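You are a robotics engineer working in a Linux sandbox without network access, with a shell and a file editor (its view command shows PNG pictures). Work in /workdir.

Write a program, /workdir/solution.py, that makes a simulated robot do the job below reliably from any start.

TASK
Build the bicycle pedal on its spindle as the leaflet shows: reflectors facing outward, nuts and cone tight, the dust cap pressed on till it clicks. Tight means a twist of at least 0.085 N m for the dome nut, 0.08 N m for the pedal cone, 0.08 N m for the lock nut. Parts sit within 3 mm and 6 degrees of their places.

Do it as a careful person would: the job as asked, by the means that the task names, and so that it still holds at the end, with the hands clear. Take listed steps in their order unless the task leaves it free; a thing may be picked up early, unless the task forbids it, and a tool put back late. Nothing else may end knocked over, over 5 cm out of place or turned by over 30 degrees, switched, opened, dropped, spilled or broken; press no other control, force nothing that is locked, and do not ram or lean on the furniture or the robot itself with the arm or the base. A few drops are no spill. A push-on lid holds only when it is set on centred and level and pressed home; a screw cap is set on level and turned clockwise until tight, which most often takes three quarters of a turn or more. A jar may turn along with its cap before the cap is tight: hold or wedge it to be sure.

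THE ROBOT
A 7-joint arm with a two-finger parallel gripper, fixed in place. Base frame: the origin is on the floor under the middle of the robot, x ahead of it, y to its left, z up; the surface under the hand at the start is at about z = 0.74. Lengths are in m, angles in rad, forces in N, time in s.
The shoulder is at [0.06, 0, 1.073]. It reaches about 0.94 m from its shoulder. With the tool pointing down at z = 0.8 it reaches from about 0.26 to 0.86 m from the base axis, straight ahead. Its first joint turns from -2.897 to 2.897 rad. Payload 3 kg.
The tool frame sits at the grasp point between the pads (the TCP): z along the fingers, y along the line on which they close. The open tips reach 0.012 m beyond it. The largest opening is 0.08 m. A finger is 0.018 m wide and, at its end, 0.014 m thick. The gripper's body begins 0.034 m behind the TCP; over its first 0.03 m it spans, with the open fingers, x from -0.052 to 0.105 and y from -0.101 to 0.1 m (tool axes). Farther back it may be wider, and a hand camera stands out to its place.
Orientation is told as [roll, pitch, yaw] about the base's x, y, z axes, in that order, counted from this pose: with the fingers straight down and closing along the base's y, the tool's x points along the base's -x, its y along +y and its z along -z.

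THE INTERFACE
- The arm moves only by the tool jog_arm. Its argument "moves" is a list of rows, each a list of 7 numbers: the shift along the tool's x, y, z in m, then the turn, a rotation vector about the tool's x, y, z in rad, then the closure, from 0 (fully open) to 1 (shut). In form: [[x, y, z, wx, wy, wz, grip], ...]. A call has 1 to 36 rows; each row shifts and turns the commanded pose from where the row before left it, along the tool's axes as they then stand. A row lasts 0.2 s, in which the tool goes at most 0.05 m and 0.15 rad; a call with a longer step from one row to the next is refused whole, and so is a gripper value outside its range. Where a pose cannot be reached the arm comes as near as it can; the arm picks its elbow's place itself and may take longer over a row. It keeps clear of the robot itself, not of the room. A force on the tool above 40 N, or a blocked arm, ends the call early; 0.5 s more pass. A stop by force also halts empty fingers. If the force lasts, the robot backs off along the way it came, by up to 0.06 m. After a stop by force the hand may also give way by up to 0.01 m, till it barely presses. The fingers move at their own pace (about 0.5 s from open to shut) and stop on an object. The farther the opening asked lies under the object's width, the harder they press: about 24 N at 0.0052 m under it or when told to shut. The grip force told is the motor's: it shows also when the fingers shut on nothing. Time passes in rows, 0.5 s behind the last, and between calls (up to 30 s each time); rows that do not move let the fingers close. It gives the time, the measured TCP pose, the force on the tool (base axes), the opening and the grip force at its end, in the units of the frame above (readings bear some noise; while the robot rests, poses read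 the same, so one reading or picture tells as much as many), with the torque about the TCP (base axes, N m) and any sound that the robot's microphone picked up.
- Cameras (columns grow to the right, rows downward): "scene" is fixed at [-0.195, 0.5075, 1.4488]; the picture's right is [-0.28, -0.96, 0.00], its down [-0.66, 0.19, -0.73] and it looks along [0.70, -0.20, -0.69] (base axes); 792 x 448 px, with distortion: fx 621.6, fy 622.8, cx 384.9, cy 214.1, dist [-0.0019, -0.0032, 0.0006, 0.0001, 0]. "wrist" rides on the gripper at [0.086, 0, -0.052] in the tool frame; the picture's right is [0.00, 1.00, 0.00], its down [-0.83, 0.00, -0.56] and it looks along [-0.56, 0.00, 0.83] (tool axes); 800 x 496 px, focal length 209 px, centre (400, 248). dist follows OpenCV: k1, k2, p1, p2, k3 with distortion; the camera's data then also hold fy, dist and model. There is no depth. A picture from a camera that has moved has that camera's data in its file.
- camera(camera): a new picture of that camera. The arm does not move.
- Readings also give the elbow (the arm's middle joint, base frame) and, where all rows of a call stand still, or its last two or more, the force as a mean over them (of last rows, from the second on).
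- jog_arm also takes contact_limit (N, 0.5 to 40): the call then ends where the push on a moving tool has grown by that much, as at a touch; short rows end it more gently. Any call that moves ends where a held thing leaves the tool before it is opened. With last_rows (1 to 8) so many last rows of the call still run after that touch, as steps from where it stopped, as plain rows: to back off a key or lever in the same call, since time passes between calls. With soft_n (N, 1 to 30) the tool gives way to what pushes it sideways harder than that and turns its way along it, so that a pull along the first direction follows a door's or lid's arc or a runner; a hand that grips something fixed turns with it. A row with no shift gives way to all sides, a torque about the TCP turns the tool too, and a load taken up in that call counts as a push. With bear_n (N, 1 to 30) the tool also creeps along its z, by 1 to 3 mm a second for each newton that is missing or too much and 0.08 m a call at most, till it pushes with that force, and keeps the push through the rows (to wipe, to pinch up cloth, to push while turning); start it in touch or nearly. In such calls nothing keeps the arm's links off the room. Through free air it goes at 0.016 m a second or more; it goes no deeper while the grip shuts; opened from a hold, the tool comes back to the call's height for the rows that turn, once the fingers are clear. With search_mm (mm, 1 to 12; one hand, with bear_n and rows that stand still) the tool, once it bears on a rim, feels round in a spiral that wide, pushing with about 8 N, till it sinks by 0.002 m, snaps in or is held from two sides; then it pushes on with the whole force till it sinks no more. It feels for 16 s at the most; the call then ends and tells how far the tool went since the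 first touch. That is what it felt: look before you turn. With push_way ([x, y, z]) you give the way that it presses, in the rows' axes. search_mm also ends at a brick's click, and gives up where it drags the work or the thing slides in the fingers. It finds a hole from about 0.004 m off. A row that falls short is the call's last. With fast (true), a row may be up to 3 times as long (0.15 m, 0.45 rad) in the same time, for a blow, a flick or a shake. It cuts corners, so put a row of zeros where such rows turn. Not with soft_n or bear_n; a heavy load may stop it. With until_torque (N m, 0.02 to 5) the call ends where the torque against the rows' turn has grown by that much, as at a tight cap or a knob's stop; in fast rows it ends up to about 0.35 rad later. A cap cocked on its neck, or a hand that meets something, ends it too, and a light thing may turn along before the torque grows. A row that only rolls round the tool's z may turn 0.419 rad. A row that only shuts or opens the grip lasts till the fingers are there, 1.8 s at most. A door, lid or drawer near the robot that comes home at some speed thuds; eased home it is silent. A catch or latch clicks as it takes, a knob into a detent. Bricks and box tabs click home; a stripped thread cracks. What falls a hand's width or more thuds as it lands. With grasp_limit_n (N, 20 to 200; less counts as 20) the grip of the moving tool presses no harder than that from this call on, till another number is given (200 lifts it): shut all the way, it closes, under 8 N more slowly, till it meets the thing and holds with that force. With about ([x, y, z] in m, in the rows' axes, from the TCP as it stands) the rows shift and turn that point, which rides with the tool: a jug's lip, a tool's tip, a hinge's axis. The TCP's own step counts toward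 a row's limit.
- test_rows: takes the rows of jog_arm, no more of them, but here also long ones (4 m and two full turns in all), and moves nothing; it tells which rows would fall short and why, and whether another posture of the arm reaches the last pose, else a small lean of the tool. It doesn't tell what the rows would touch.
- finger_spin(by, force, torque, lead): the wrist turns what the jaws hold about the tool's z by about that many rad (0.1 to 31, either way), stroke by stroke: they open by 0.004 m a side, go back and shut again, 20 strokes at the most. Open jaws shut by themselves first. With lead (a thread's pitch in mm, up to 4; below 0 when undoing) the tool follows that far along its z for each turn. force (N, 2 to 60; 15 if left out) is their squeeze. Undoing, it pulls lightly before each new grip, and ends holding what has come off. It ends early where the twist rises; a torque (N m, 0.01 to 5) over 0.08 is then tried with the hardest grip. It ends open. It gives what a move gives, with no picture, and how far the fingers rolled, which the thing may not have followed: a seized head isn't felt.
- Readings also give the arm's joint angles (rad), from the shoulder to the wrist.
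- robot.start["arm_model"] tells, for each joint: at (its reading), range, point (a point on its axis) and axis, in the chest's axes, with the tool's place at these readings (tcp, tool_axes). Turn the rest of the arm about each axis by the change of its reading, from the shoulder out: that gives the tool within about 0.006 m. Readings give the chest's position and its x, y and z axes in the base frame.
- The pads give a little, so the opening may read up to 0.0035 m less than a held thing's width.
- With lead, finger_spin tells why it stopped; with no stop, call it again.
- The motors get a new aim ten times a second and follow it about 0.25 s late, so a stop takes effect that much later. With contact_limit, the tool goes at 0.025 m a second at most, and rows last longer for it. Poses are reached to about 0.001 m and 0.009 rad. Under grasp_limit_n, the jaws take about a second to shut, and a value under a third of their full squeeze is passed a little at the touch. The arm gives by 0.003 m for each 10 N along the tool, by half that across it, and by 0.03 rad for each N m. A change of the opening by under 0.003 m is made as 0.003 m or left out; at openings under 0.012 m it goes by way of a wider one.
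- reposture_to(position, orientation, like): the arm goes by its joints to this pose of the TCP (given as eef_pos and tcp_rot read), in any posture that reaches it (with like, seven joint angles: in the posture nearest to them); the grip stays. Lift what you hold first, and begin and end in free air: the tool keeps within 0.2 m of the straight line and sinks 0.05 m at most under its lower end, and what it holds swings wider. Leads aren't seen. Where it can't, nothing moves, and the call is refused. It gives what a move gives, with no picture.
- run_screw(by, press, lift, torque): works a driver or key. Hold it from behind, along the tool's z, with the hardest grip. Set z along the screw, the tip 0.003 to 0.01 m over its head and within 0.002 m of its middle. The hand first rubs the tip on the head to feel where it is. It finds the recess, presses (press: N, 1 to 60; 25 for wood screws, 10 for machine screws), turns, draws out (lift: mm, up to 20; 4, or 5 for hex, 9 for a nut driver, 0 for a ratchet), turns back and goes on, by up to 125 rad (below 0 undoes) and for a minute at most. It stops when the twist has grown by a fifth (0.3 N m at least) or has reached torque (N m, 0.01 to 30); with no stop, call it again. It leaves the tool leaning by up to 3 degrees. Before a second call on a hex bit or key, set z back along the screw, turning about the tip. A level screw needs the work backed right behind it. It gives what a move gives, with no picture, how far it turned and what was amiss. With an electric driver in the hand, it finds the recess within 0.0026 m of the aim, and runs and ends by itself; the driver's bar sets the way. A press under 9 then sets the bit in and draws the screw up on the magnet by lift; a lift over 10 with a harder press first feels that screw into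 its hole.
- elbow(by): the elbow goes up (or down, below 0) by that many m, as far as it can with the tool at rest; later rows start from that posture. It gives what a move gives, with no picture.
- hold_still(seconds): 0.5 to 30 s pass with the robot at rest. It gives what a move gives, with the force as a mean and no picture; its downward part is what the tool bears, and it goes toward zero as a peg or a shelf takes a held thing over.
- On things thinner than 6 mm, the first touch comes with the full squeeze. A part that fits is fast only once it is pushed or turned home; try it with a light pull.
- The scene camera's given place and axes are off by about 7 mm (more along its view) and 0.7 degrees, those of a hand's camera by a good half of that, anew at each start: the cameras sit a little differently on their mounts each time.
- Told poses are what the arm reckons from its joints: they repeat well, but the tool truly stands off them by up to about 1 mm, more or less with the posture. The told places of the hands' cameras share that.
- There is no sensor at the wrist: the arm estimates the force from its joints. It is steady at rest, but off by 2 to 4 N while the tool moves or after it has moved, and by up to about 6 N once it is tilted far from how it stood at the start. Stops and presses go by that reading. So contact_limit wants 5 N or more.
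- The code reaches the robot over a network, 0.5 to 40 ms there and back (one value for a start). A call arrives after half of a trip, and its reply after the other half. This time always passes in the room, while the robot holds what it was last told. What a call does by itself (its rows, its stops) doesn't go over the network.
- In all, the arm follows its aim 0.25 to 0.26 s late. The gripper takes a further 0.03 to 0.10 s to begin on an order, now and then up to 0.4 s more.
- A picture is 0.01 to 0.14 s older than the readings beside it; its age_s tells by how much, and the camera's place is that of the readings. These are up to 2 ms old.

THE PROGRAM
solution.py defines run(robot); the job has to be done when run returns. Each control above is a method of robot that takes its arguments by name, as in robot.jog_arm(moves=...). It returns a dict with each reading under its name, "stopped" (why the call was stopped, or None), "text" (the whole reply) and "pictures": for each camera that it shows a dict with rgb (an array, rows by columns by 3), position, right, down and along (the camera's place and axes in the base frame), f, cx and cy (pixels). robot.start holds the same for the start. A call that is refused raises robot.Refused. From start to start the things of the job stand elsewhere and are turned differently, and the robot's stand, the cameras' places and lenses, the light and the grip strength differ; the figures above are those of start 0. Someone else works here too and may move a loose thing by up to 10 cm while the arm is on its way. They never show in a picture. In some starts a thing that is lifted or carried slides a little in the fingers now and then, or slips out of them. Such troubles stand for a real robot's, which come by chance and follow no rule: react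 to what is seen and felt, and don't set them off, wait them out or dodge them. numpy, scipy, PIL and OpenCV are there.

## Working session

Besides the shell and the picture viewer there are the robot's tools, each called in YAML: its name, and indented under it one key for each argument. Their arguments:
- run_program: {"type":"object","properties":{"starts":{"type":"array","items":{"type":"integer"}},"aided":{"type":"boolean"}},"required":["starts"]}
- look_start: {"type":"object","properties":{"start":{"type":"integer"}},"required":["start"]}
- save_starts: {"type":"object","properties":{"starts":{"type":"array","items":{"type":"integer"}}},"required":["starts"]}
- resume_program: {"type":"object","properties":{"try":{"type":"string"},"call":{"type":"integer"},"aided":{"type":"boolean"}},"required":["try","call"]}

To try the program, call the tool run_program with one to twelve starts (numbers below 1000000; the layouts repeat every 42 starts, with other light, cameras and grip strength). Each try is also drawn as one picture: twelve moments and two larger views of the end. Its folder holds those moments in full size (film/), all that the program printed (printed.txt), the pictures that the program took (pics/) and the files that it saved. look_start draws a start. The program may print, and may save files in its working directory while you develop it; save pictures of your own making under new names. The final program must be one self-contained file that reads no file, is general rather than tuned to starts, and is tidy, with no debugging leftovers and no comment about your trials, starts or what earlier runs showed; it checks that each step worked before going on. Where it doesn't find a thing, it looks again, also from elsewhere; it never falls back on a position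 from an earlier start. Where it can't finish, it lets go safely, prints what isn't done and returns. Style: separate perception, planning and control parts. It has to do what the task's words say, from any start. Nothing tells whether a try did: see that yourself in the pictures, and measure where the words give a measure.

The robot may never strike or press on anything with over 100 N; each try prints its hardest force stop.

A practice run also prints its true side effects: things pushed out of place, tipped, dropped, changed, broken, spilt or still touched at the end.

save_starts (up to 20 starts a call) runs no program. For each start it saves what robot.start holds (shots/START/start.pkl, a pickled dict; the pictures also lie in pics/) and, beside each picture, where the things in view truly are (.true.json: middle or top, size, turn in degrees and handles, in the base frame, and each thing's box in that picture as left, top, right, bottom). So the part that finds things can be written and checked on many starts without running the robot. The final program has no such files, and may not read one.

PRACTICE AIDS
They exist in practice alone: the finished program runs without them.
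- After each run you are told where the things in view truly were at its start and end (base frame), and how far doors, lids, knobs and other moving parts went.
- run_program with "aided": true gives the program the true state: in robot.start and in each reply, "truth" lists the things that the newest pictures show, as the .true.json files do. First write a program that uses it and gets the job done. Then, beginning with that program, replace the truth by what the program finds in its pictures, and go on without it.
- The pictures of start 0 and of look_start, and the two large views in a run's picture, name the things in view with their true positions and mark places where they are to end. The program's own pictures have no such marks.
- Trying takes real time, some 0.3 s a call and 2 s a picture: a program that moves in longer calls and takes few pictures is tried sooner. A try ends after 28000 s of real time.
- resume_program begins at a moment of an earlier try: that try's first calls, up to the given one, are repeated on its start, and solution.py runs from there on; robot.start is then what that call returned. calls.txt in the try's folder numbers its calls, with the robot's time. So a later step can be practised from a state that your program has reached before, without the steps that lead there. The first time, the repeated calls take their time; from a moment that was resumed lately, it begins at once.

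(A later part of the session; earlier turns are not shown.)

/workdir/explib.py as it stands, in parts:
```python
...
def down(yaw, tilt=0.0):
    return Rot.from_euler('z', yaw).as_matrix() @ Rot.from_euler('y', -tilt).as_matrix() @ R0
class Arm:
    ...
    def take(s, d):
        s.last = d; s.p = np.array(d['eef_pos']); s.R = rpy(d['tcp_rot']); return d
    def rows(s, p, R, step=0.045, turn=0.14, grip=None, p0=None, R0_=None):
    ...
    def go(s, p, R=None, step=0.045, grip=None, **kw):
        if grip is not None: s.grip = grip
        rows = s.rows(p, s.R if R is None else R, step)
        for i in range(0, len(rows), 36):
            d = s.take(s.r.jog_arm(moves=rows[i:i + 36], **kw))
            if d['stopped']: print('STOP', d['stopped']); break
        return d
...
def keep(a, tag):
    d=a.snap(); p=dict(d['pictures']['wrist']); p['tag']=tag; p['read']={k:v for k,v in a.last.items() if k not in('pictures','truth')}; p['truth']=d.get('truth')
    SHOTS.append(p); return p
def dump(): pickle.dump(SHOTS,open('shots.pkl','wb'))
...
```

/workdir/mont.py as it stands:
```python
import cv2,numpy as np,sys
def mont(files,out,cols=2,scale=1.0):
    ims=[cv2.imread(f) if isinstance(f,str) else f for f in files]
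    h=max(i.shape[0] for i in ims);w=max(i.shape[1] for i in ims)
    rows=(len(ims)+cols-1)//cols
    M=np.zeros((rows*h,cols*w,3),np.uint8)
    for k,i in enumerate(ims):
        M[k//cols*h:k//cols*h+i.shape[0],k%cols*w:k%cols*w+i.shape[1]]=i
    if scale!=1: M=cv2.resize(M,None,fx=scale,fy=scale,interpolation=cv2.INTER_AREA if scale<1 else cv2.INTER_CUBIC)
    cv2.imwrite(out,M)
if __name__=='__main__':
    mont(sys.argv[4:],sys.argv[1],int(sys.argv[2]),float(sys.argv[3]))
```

run_program:
  starts: [8]
  aided: true

```text
start 8: the program ran to its end; ended at 85 s after 81 calls; force stops 0; side effects: none; picture: runs/006_start8/film.png
truly, at the start (base frame, m): pedal ball race middle [0.473, 0.367, 0.762], turned -53.0 degrees; pedal ball race middle [0.519, 0.41, 0.762], turned -53.0 degrees; pedal frame middle [0.216, 0.366, 0.782], turned 83.0 degrees; rubber tread middle [0.078, 0.571, 0.774], turned -62.0 degrees; pedal reflector middle [0.448, 0.506, 0.779], turned 127.0 degrees; rubber tread middle [0.289, 0.572, 0.774], turned -135.0 degrees; pedal reflector middle [0.477, 0.466, 0.779], turned -53.0 degrees; end plate middle [0.416, 0.439, 0.764], turned -53.0 degrees; dome nut middle [0.154, 0.66, 0.747], turned 131.0 degrees; dome nut middle [0.46, 0.289, 0.747], turned 20.0 degrees; pedal cone middle [0.313, 0.287, 0.745], turned -141.0 degrees; lock nut middle [0.374, 0.361, 0.744], turned 143.0 degrees; dust cap middle [0.175, 0.601, 0.757], turned -64.0 degrees; pedal parts board middle [0.458, 0.433, 0.753], turned -53.0 degrees; pedal leaflet middle [0.531, 0.661, 0.873], turned -40.0 degrees
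truly, at the end (base frame, m): pedal ball race middle [0.473, 0.367, 0.762], turned -53.0 degrees; pedal ball race middle [0.519, 0.41, 0.762], turned -53.0 degrees; pedal frame middle [0.216, 0.366, 0.782], turned 83.0 degrees; rubber tread middle [0.078, 0.571, 0.774], turned -62.0 degrees; pedal reflector middle [0.448, 0.506, 0.779], turned 127.0 degrees; rubber tread middle [0.289, 0.572, 0.774], turned -135.0 degrees; pedal reflector middle [0.477, 0.466, 0.779], turned -53.0 degrees; end plate middle [0.416, 0.439, 0.764], turned -53.0 degrees; dome nut middle [0.154, 0.66, 0.747], turned 131.0 degrees; dome nut middle [0.46, 0.289, 0.747], turned 20.0 degrees; pedal cone middle [0.313, 0.287, 0.745], turned -141.0 degrees; lock nut middle [0.374, 0.361, 0.744], turned 143.0 degrees; dust cap middle [0.175, 0.601, 0.757], turned -64.0 degrees; hub ball race middle [0.004, 0.753, 0.762], turned -45.0 degrees; snap ring middle [0.05, 0.795, 0.762], turned -45.0 degrees; pawl middle [-0.028, 0.722, 0.757], turned -45.0 degrees
[{'name': 'pedal ball race', 'centre': [0.473, 0.367, 0.762], 'size': [0.019, 0.019, 0.005], 'yaw': -53.0, 'tilt': 0, 'foot_top_z': [0.76, 0.765]}, {'name': 'pedal ball race', 'centre': [0.519, 0.41, 0.762], 'size': [0.019, 0.019, 0.005], 'yaw': -53.0, 'tilt': 0, 'foot_top_z': [0.76, 0.765]}, {'name': 'pedal frame', 'centre': [0.216, 0.366, 0.782], 'size': [0.088, 0.031, 0.084], 'yaw': 83.0, 'tilt': 0, 'foot_top_z': [0.74, 0.824]}, {'name': 'rubber tread', 'centre': [0.078, 0.571, 0.774], 'size': [0.027, 0.024, 0.068], 'yaw': -62.0, 'tilt': 0, 'foot_top_z': [0.74, 0.808]}, {'name': 'pedal reflector', 'centre': [0.448, 0.506, 0.779], 'size': [0.006, 0.016, 0.059], 'yaw': 127.0, 'tilt': 0, 'foot_top_z': [0.75, 0.809]}, {'name': 'rubber tread',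 'centre': [0.289, 0.572, 0.774], 'size': [0.027, 0.024, 0.068], 'yaw': -135.0, 'tilt': 0, 'foot_top_z': [0.74, 0.808]}, {'name': 'pedal reflector', 'centre': [0.477, 0.466, 0.779], 'size': [0.006, 0.016, 0.059], 'yaw': -53.0, 'tilt': 0, 'foot_top_z': [0.75, 0.809]}, {'name': 'end plate', 'centre': [0.416, 0.439, 0.764], 'size': [0.088, 0.031, 0.004], 'yaw': -53.0, 'tilt': 0, 'foot_top_z': [0.762, 0.766]}, {'name': 'dome nut', 'centre': [0.154, 0.66, 0.747], 'size': [0.014, 0.014, 0.015], 'yaw': 131.0, 'tilt': 0, 'foot_top_z': [0.74, 0.755]}, {'name': 'dome nut', 'centre': [0.46, 0.289, 0.747], 'size': [0.014, 0.014, 0.015], 'yaw': 20.0, 'tilt': 0, 'foot_top_z': [0.74, 0.755]}, {'name': 'pedal cone', 'centre': [0.313, 0.287, 0.745], 'size': [0.02, 0.02, 0.01], 'yaw': -141.0, 'tilt': 0, 'foot_top_z': [0.74, 0.75]}, {'name': 'lock nut', 'centre': [0.374, 0.361, 0.744], 'size': [0.016, 0.014, 0.008], 'yaw': 143.0, 'tilt': 0, 'foot_top_z': [0.74, 0.748]}, {'name': 'dust cap', 'centre': [0.175, 0.601, 0.757], 'size': [0.03, 0.03, 0.035], 'yaw': -64.0, 'tilt': 0, 'foot_top_z': [0.74, 0.775]}, {'name': 'pedal parts board', 'centre': [0.458, 0.433, 0.753], 'size': [0.184, 0.124, 0.026], 'yaw': -53.0, 'tilt': 0, 'foot_top_z': [0.74, 0.766]}, {'name': 'pedal leaflet', 'centre': [0.531, 0.661, 0.873], 'size': [0.42, 0.193, 0.265], 'yaw': -40.0, 'tilt': 0, 'foot_top_z': [0.74, 1.005]}]
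```

```bash
cd /workdir; python3 - <<'E'
import cv2,pickle,numpy as np
from mont import mont
S=pickle.load(open('runs/006_start8/shots.pkl','rb'))
ims=[cv2.rotate(s['rgb'][...,::-1].copy(),cv2.ROTATE_180) for s in S]
print([(i,s['tag']) for i,s in enumerate(S)])
mont([ims[2],ims[5],ims[8],ims[10]],'tmp/m0.png',2,1.0)
mont([ims[i][170:496,270:530] for i in (0,1,2,4,5,6)],'tmp/m1.png',3,2.4)
E
```

```text
[(0, 'stand'), (1, 'stand'), (2, 'stand'), (3, 'stand'), (4, 'stand'), (5, 'stand'), (6, 'stand'), (7, 'tray'), (8, 'tray'), (9, 'tray'), (10, 'tray'), (11, 'frame'), (12, 'frame'), (13, 'frame'), (14, 'tread'), (15, 'tread'), (16, 'tread'), (17, 'tread'), (18, 'dome'), (19, 'cone'), (20, 'lock'), (21, 'cap')]
```

View /workdir/tmp/m0.png

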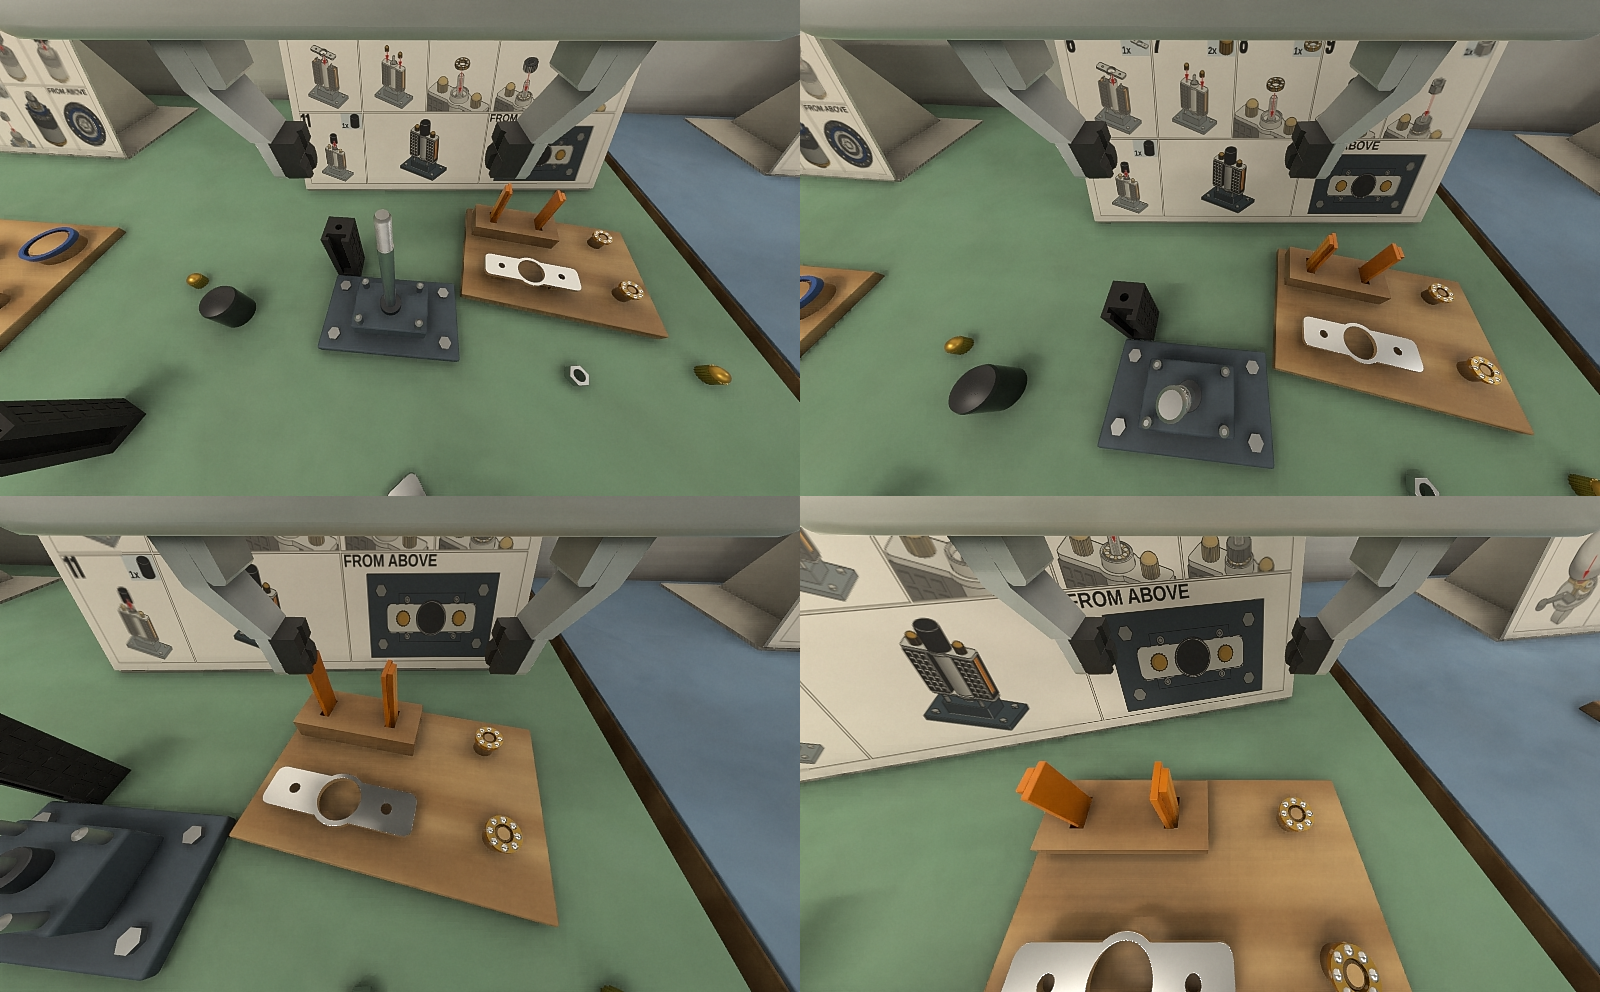

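View /workdir/tmp/m1.png

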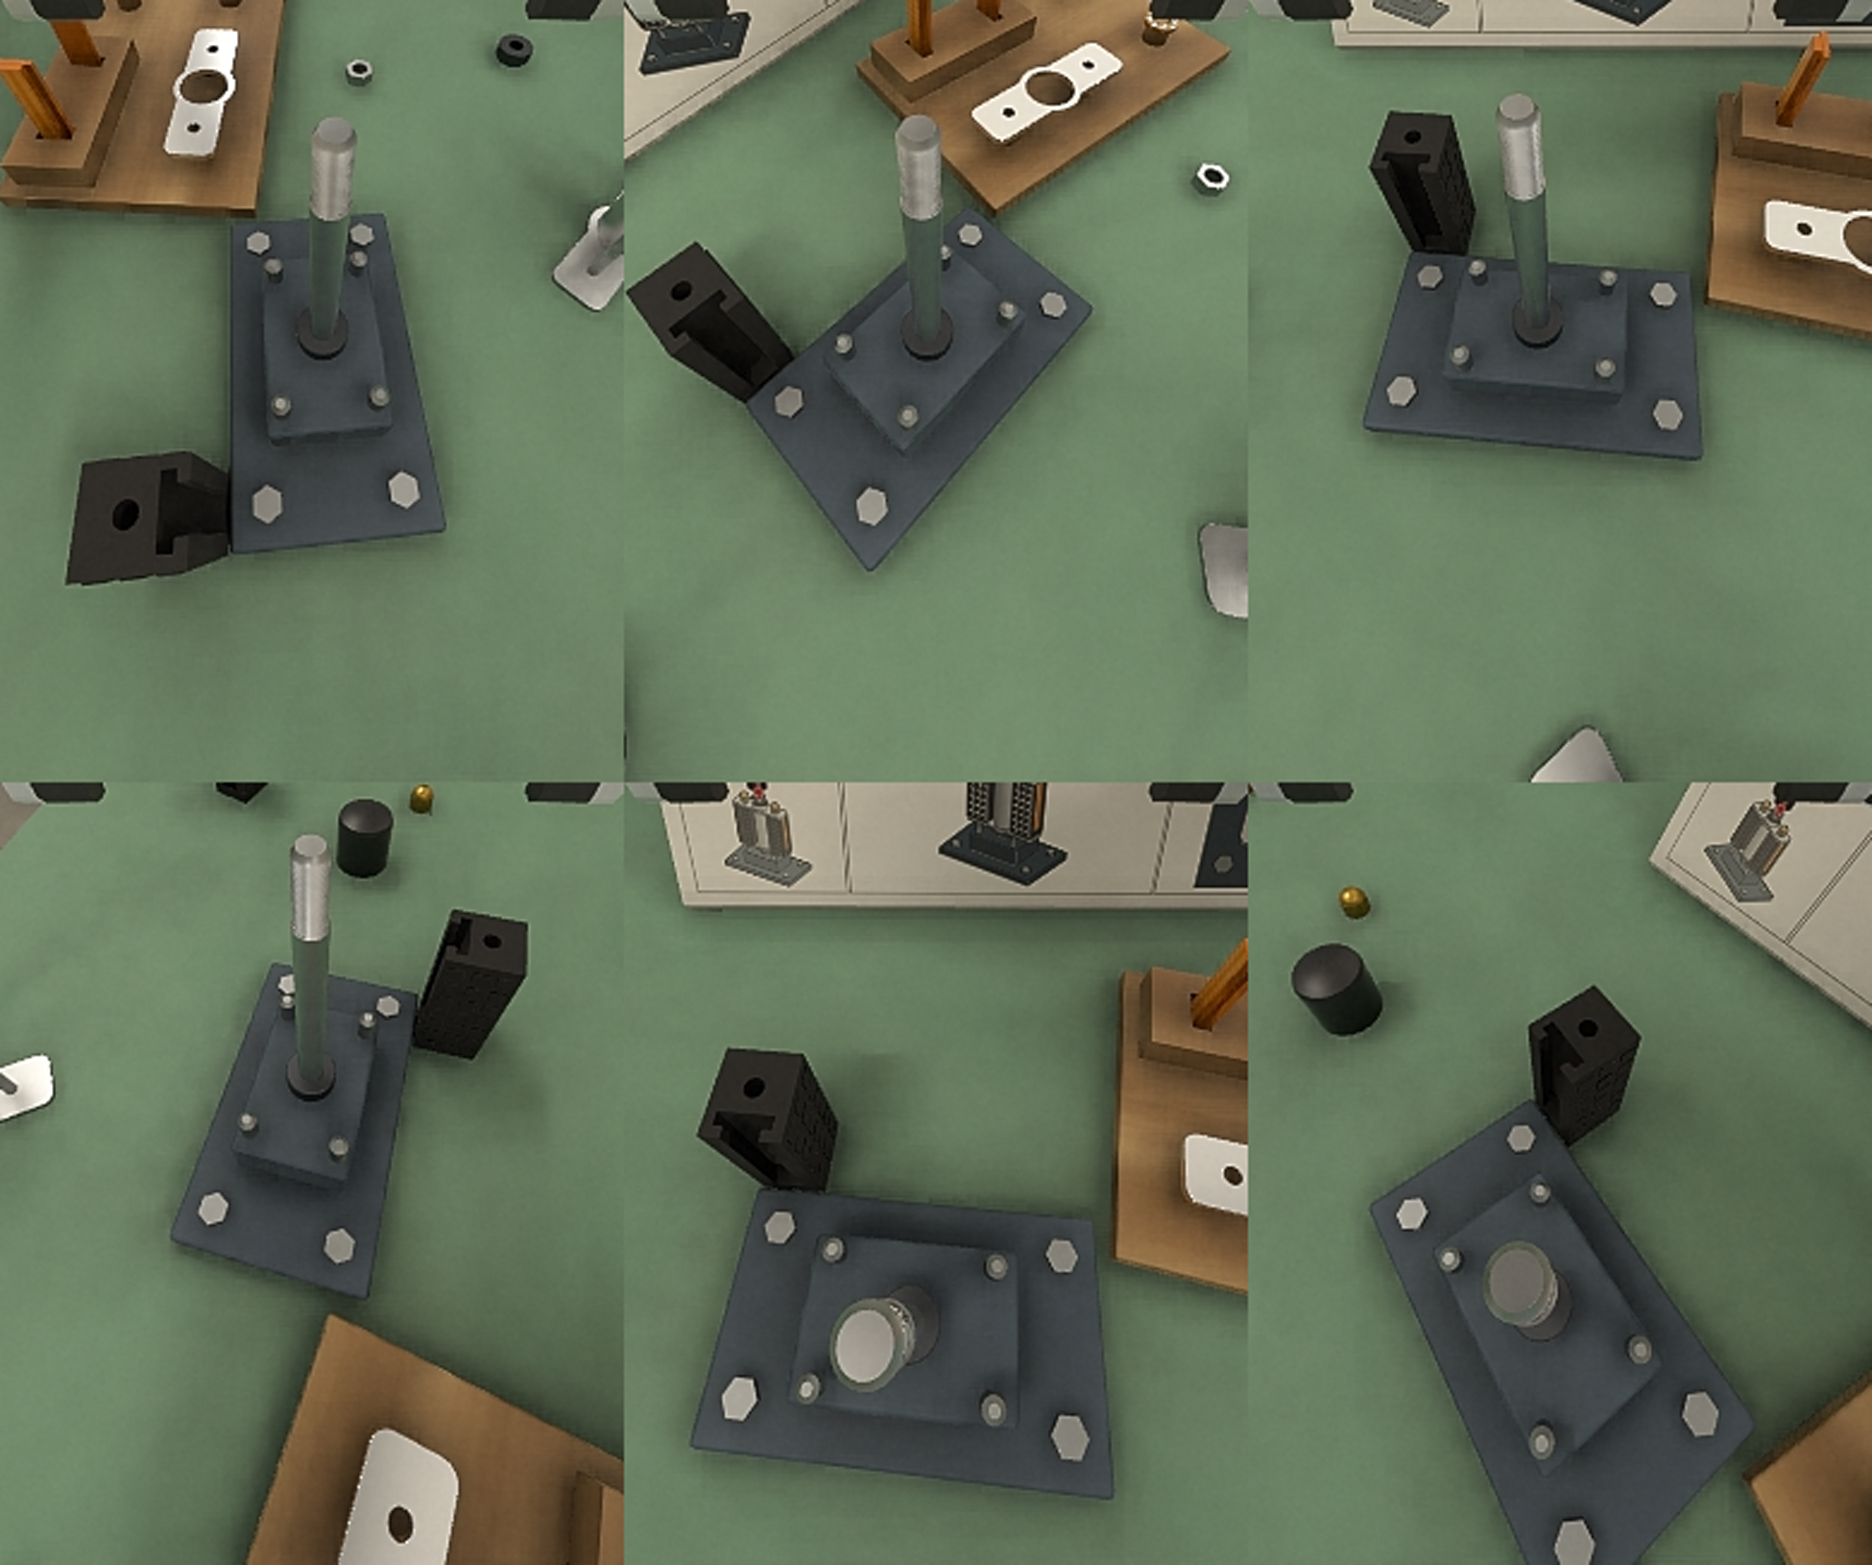

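```bash
cd /workdir; python3 - <<'E'
import cv2,pickle,numpy as np
from mont import mont
S=pickle.load(open('runs/006_start8/shots.pkl','rb'))
ims=[cv2.rotate(s['rgb'][...,::-1].copy(),cv2.ROTATE_180) for s in S]
mont([ims[i][170:496,270:530] for i in (11,12,13,14,15,16)],'tmp/m1.png',3,2.2)
def c(i,u,v,r=45): return cv2.resize(ims[i][v-r:v+r,u-r:u+r],(450,450),interpolation=cv2.INTER_CUBIC)
mont([c(18,387,212),c(19,387,215),c(20,387,218),c(21,387,225,60),c(8,503,338),c(10,362,292),c(10,255,295),c(8,338,305,85)],'tmp/m2.png',4,1)
E
```

```text
(no output)
```

View /workdir/tmp/m1.png

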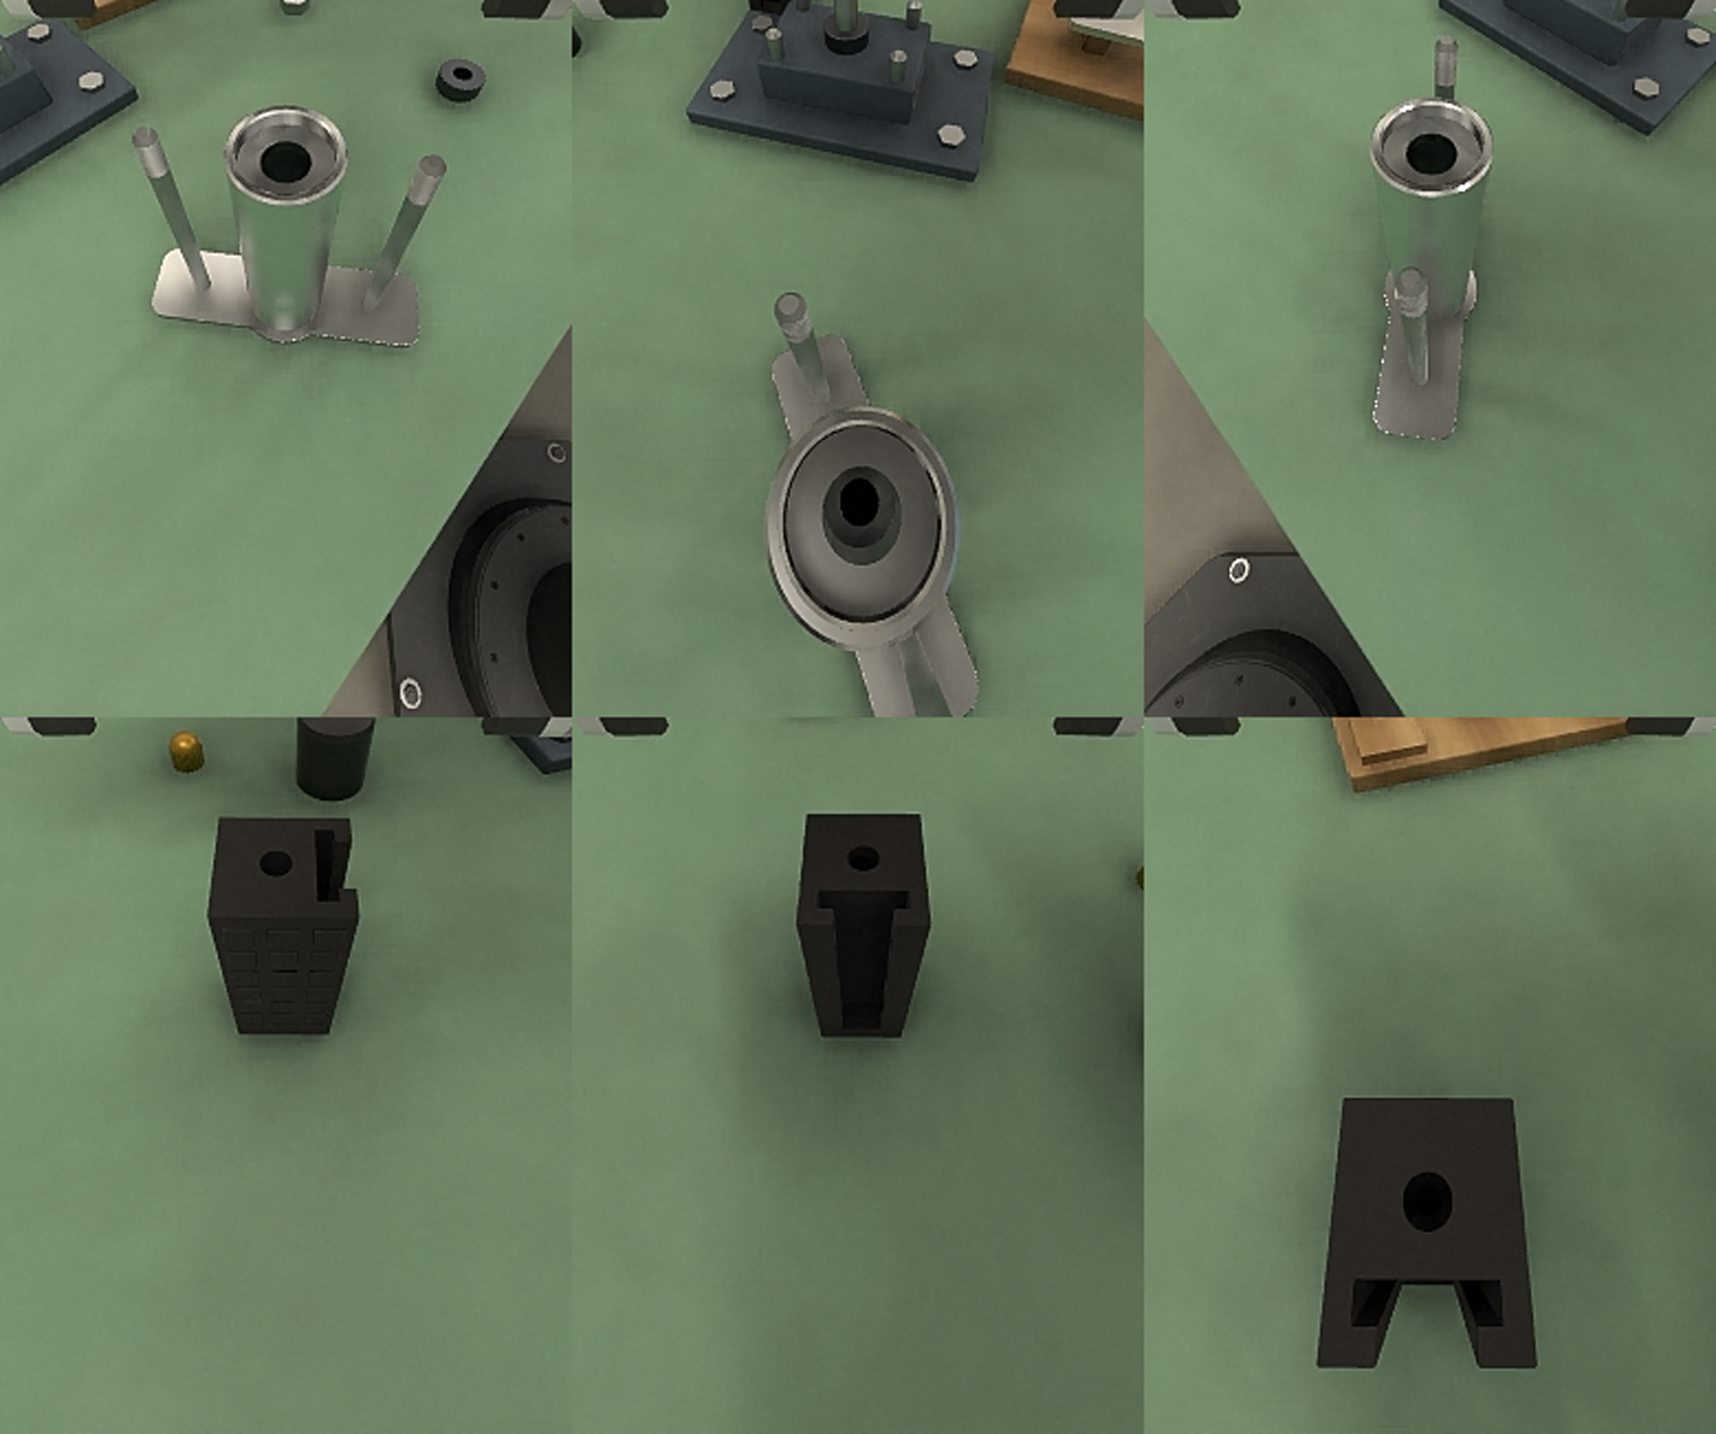

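View /workdir/tmp/m2.png

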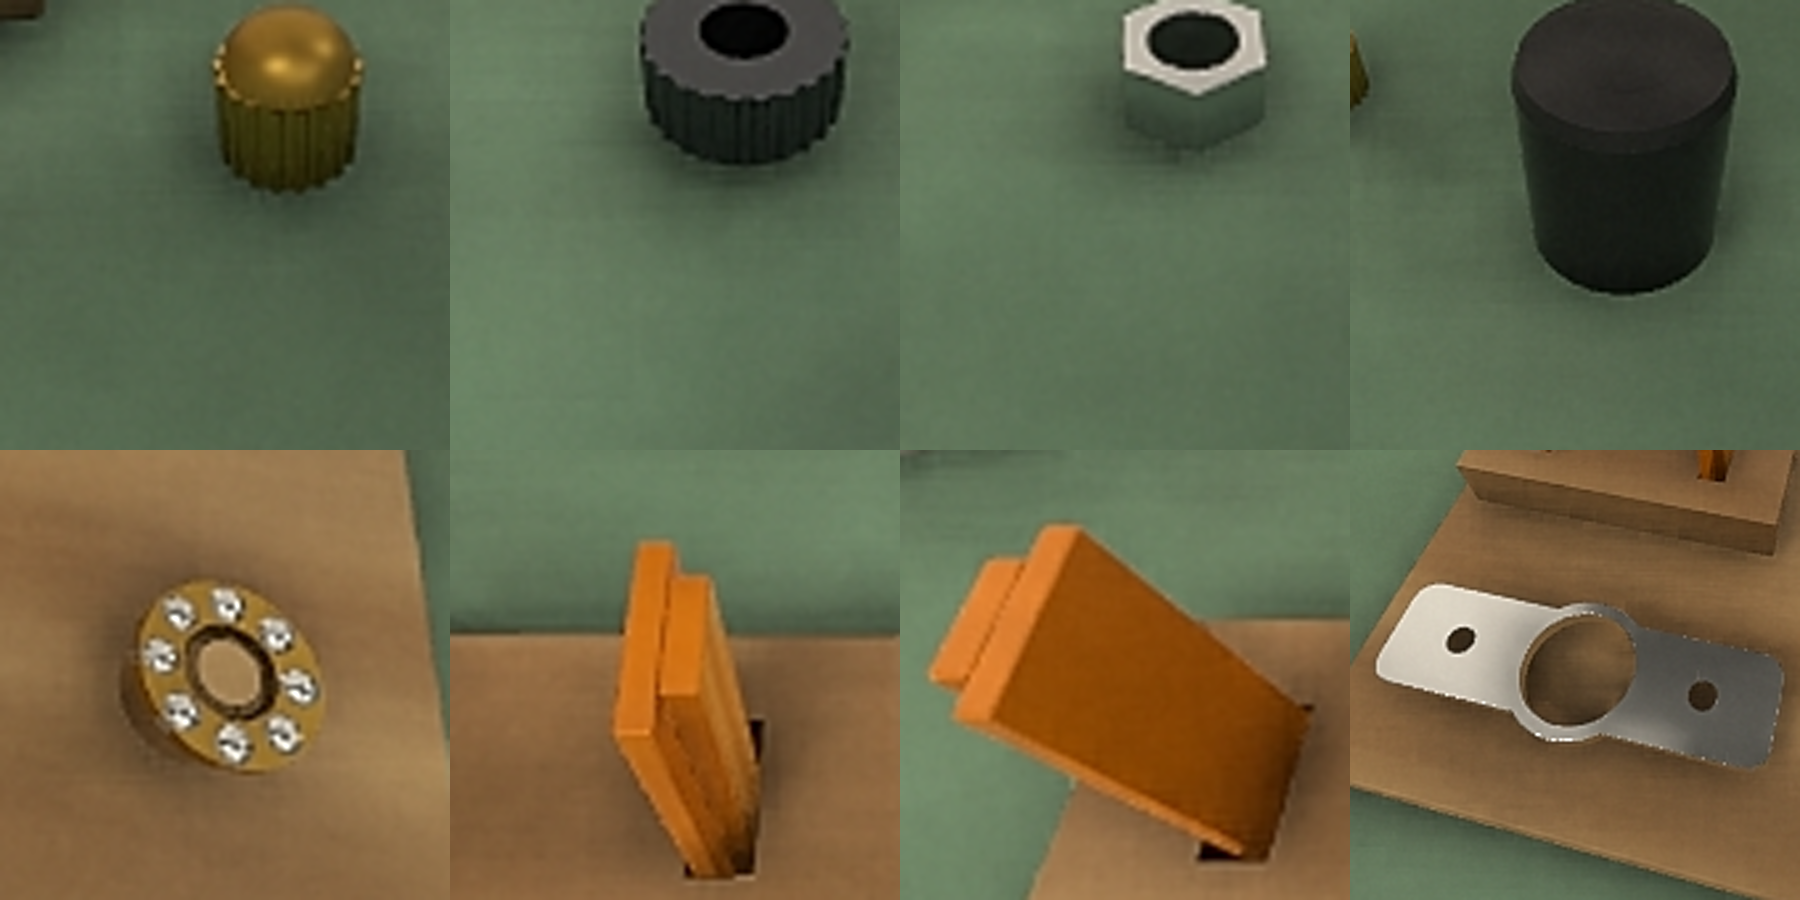

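```bash
cd /workdir; cat > body.py <<'E'
def run(robot):
    a = Arm(robot)
    def show(tag,d): print(tag, d['time'], np.round(np.array(d['eef_pos'])*1000,2), d['tcp_rot'], d['wrist_force'], d['moment'], d['finger_gap'], d['grasp_force'], d['joint angles'], d['stopped'])
    d=a.go([0.3,0.42,0.92],down(0)); show('go',d); print(d.keys())
    for i in range(3): show('zero',robot.jog_arm(moves=[[0]*7]))
    show('hold',robot.hold_still(seconds=1))
    for i in range(6): show('x+.3',robot.jog_arm(moves=[[-0.0003,0,0,0,0,0,0]]))
    for i in range(6): show('x-.3',robot.jog_arm(moves=[[0.0003,0,0,0,0,0,0]]))
    for i in range(4): show('y+.3',robot.jog_arm(moves=[[0,0.0003,0,0,0,0,0]]))
    for i in range(4): show('y-.3',robot.jog_arm(moves=[[0,-0.0003,0,0,0,0,0]]))
    for i in range(4): show('ry',robot.jog_arm(moves=[[0,0,0,0,0.003,0,0]]))
    for i in range(4): show('ry-',robot.jog_arm(moves=[[0,0,0,0,-0.003,0,0]]))
    for i in range(4): show('rz',robot.jog_arm(moves=[[0,0,0,0,0,0.003,0]]))
    for i in range(4): show('z+5',robot.jog_arm(moves=[[0,0,0.005,0,0,0,0]]))
    for i in range(4): show('z-5',robot.jog_arm(moves=[[0,0,-0.005,0,0,0,0]]))
    for g in (0.25,0.5,0.75,0.8,0.85,0.9,1,0.9,0.8,0.5,0): 
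        show('g%.2f'%g,a.take(robot.jog_arm(moves=[[0,0,0,0,0,0,g]]))); keep(a,'g')
    for p in ([0.55,0.6,0.76],[0.6,0.65,0.76]):
        print(robot.test_rows(moves=a.rows(p,down(0.8),1,3)))
    dump()
E
cat explib.py body.py > solution.py
```

```text
(no output)
```

run_program:
  starts: [8]

```text
start 8: the program ran to its end; ended at 44 s after 69 calls; force stops 0; side effects: none; picture: runs/007_start8/film.png
truly, at the start (base frame, m): pedal ball race middle [0.473, 0.367, 0.762], turned -53.0 degrees; pedal ball race middle [0.519, 0.41, 0.762], turned -53.0 degrees; pedal frame middle [0.216, 0.366, 0.782], turned 83.0 degrees; rubber tread middle [0.078, 0.571, 0.774], turned -62.0 degrees; pedal reflector middle [0.448, 0.506, 0.779], turned 127.0 degrees; rubber tread middle [0.289, 0.572, 0.774], turned -135.0 degrees; pedal reflector middle [0.477, 0.466, 0.779], turned -53.0 degrees; end plate middle [0.416, 0.439, 0.764], turned -53.0 degrees; dome nut middle [0.154, 0.66, 0.747], turned 131.0 degrees; dome nut middle [0.46, 0.289, 0.747], turned 20.0 degrees; pedal cone middle [0.313, 0.287, 0.745], turned -141.0 degrees; lock nut middle [0.374, 0.361, 0.744], turned 143.0 degrees; dust cap middle [0.175, 0.601, 0.757], turned -64.0 degrees; pedal parts board middle [0.458, 0.433, 0.753], turned -53.0 degrees; pedal leaflet middle [0.531, 0.661, 0.873], turned -40.0 degrees
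truly, at the end (base frame, m): pedal ball race middle [0.473, 0.367, 0.762], turned -53.0 degrees; pedal ball race middle [0.519, 0.41, 0.762], turned -53.0 degrees; pedal frame middle [0.216, 0.366, 0.782], turned 83.0 degrees; rubber tread middle [0.078, 0.571, 0.774], turned -62.0 degrees; pedal reflector middle [0.448, 0.506, 0.779], turned 127.0 degrees; rubber tread middle [0.289, 0.572, 0.774], turned -135.0 degrees; pedal reflector middle [0.477, 0.466, 0.779], turned -53.0 degrees; end plate middle [0.416, 0.439, 0.764], turned -53.0 degrees; dome nut middle [0.154, 0.66, 0.747], turned 131.0 degrees; dome nut middle [0.46, 0.289, 0.747], turned 20.0 degrees; pedal cone middle [0.313, 0.287, 0.745], turned -141.0 degrees; lock nut middle [0.374, 0.361, 0.744], turned 143.0 degrees; dust cap middle [0.175, 0.601, 0.757], turned -64.0 degrees; pedal parts board middle [0.458, 0.433, 0.753], turned -53.0 degrees; pedal leaflet middle [0.531, 0.661, 0.873], turned -40.0 degrees
0799 0.0 [0.99, 0.075, 0.063, 2.447, -0.009, 0.62, 1.066] None
z-5 32.8 [300.  420.2 915.2] [-0.002, 0.0, -0.007] [-0.7, -0.2, -1.1] [0.06, 0.09, -0.13] 0.0799 0.1 [0.988, 0.065, 0.063, 2.445, -0.007, 0.635, 1.065] None
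z-5 33.5 [300.  420.  919.7] [0.0, 0.0, -0.007] [-1.1, 0.5, -2.3] [-0.02, 0.07, -0.08] 0.0799 0.0 [0.988, 0.054, 0.065, 2.443, -0.005, 0.646, 1.065] None
g0.25 34.7 [300.  420.  919.7] [0.0, 0.0, -0.007] [-0.8, 0.6, -2.5] [-0.03, 0.08, -0.09] 0.06 0.2 [0.988, 0.054, 0.065, 2.443, -0.005, 0.646, 1.065] None
g0.50 35.6 [300.  420.  919.6] [0.0, 0.0, -0.007] [-1.0, 0.5, -2.3] [-0.02, 0.04, -0.08] 0.0401 0.0 [0.988, 0.054, 0.065, 2.443, -0.005, 0.646, 1.065] None
g0.75 36.5 [300.  420.  919.7] [0.0, 0.0, -0.007] [-0.8, 0.6, -2.2] [-0.04, 0.07, -0.11] 0.0199 0.1 [0.988, 0.054, 0.065, 2.443, -0.005, 0.646, 1.065] None
g0.80 37.3 [300.  420.  919.6] [0.0, 0.0, -0.007] [-1.0, 0.5, -2.3] [-0.05, 0.04, -0.09] 0.0161 0.1 [0.988, 0.054, 0.065, 2.443, -0.005, 0.646, 1.065] None
g0.85 38.0 [300.  420.  919.7] [0.0, 0.0, -0.007] [-1.0, 0.4, -2.2] [-0.03, 0.05, -0.1] 0.012 0.0 [0.988, 0.054, 0.065, 2.443, -0.005, 0.646, 1.065] None
g0.90 39.2 [300.  420.  919.7] [0.0, 0.0, -0.007] [-1.1, 0.5, -2.5] [-0.03, 0.04, -0.1] 0.0079 0.1 [0.988, 0.054, 0.065, 2.443, -0.005, 0.646, 1.065] None
g1.00 40.2 [300.  420.  919.7] [0.0, 0.0, -0.007] [-0.9, 0.4, -2.3] [-0.01, 0.07, -0.11] 0.0 22.6 [0.988, 0.054, 0.065, 2.443, -0.005, 0.646, 1.065] None
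g0.90 41.4 [300.  420.  919.7] [0.0, 0.0, -0.007] [-1.1, 0.5, -2.4] [-0.01, 0.04, -0.1] 0.0079 0.1 [0.988, 0.054, 0.065, 2.443, -0.005, 0.646, 1.065] None
g0.80 42.3 [300.  420.  919.7] [0.0, 0.0, -0.007] [-1.0, 0.5, -2.4] [-0.05, 0.06, -0.08] 0.0161 0.0 [0.988, 0.054, 0.065, 2.443, -0.005, 0.646, 1.065] None
g0.50 43.2 [300.  420.  919.6] [0.0, 0.0, -0.007] [-1.1, 0.4, -2.5] [-0.03, 0.06, -0.09] 0.0401 0.0 [0.988, 0.054, 0.065, 2.443, -0.005, 0.646, 1.065] None
g0.00 44.2 [300.  420.  919.6] [0.0, 0.0, -0.007] [-1.2, 0.5, -2.2] [-0.04, 0.02, -0.09] 0.0799 0.1 [0.988, 0.054, 0.065, 2.443, -0.005, 0.646, 1.065] None
{'stopped': None, 'text': 'every row is in reach', 'every row is in reach': '', 'pictures': {}}
{'stopped': None, 'text': 'would fall short: row 1 (row 1: the arm is stretched; short by 0.048 m and 0.087 rad; no clear posture reaches the last pose from here)', 'would fall short': 'row 1 (row 1: the arm is stretched; short by 0.048 m and 0.087 rad; no clear posture reaches the last pose from here)', 'pictures': {}}
```

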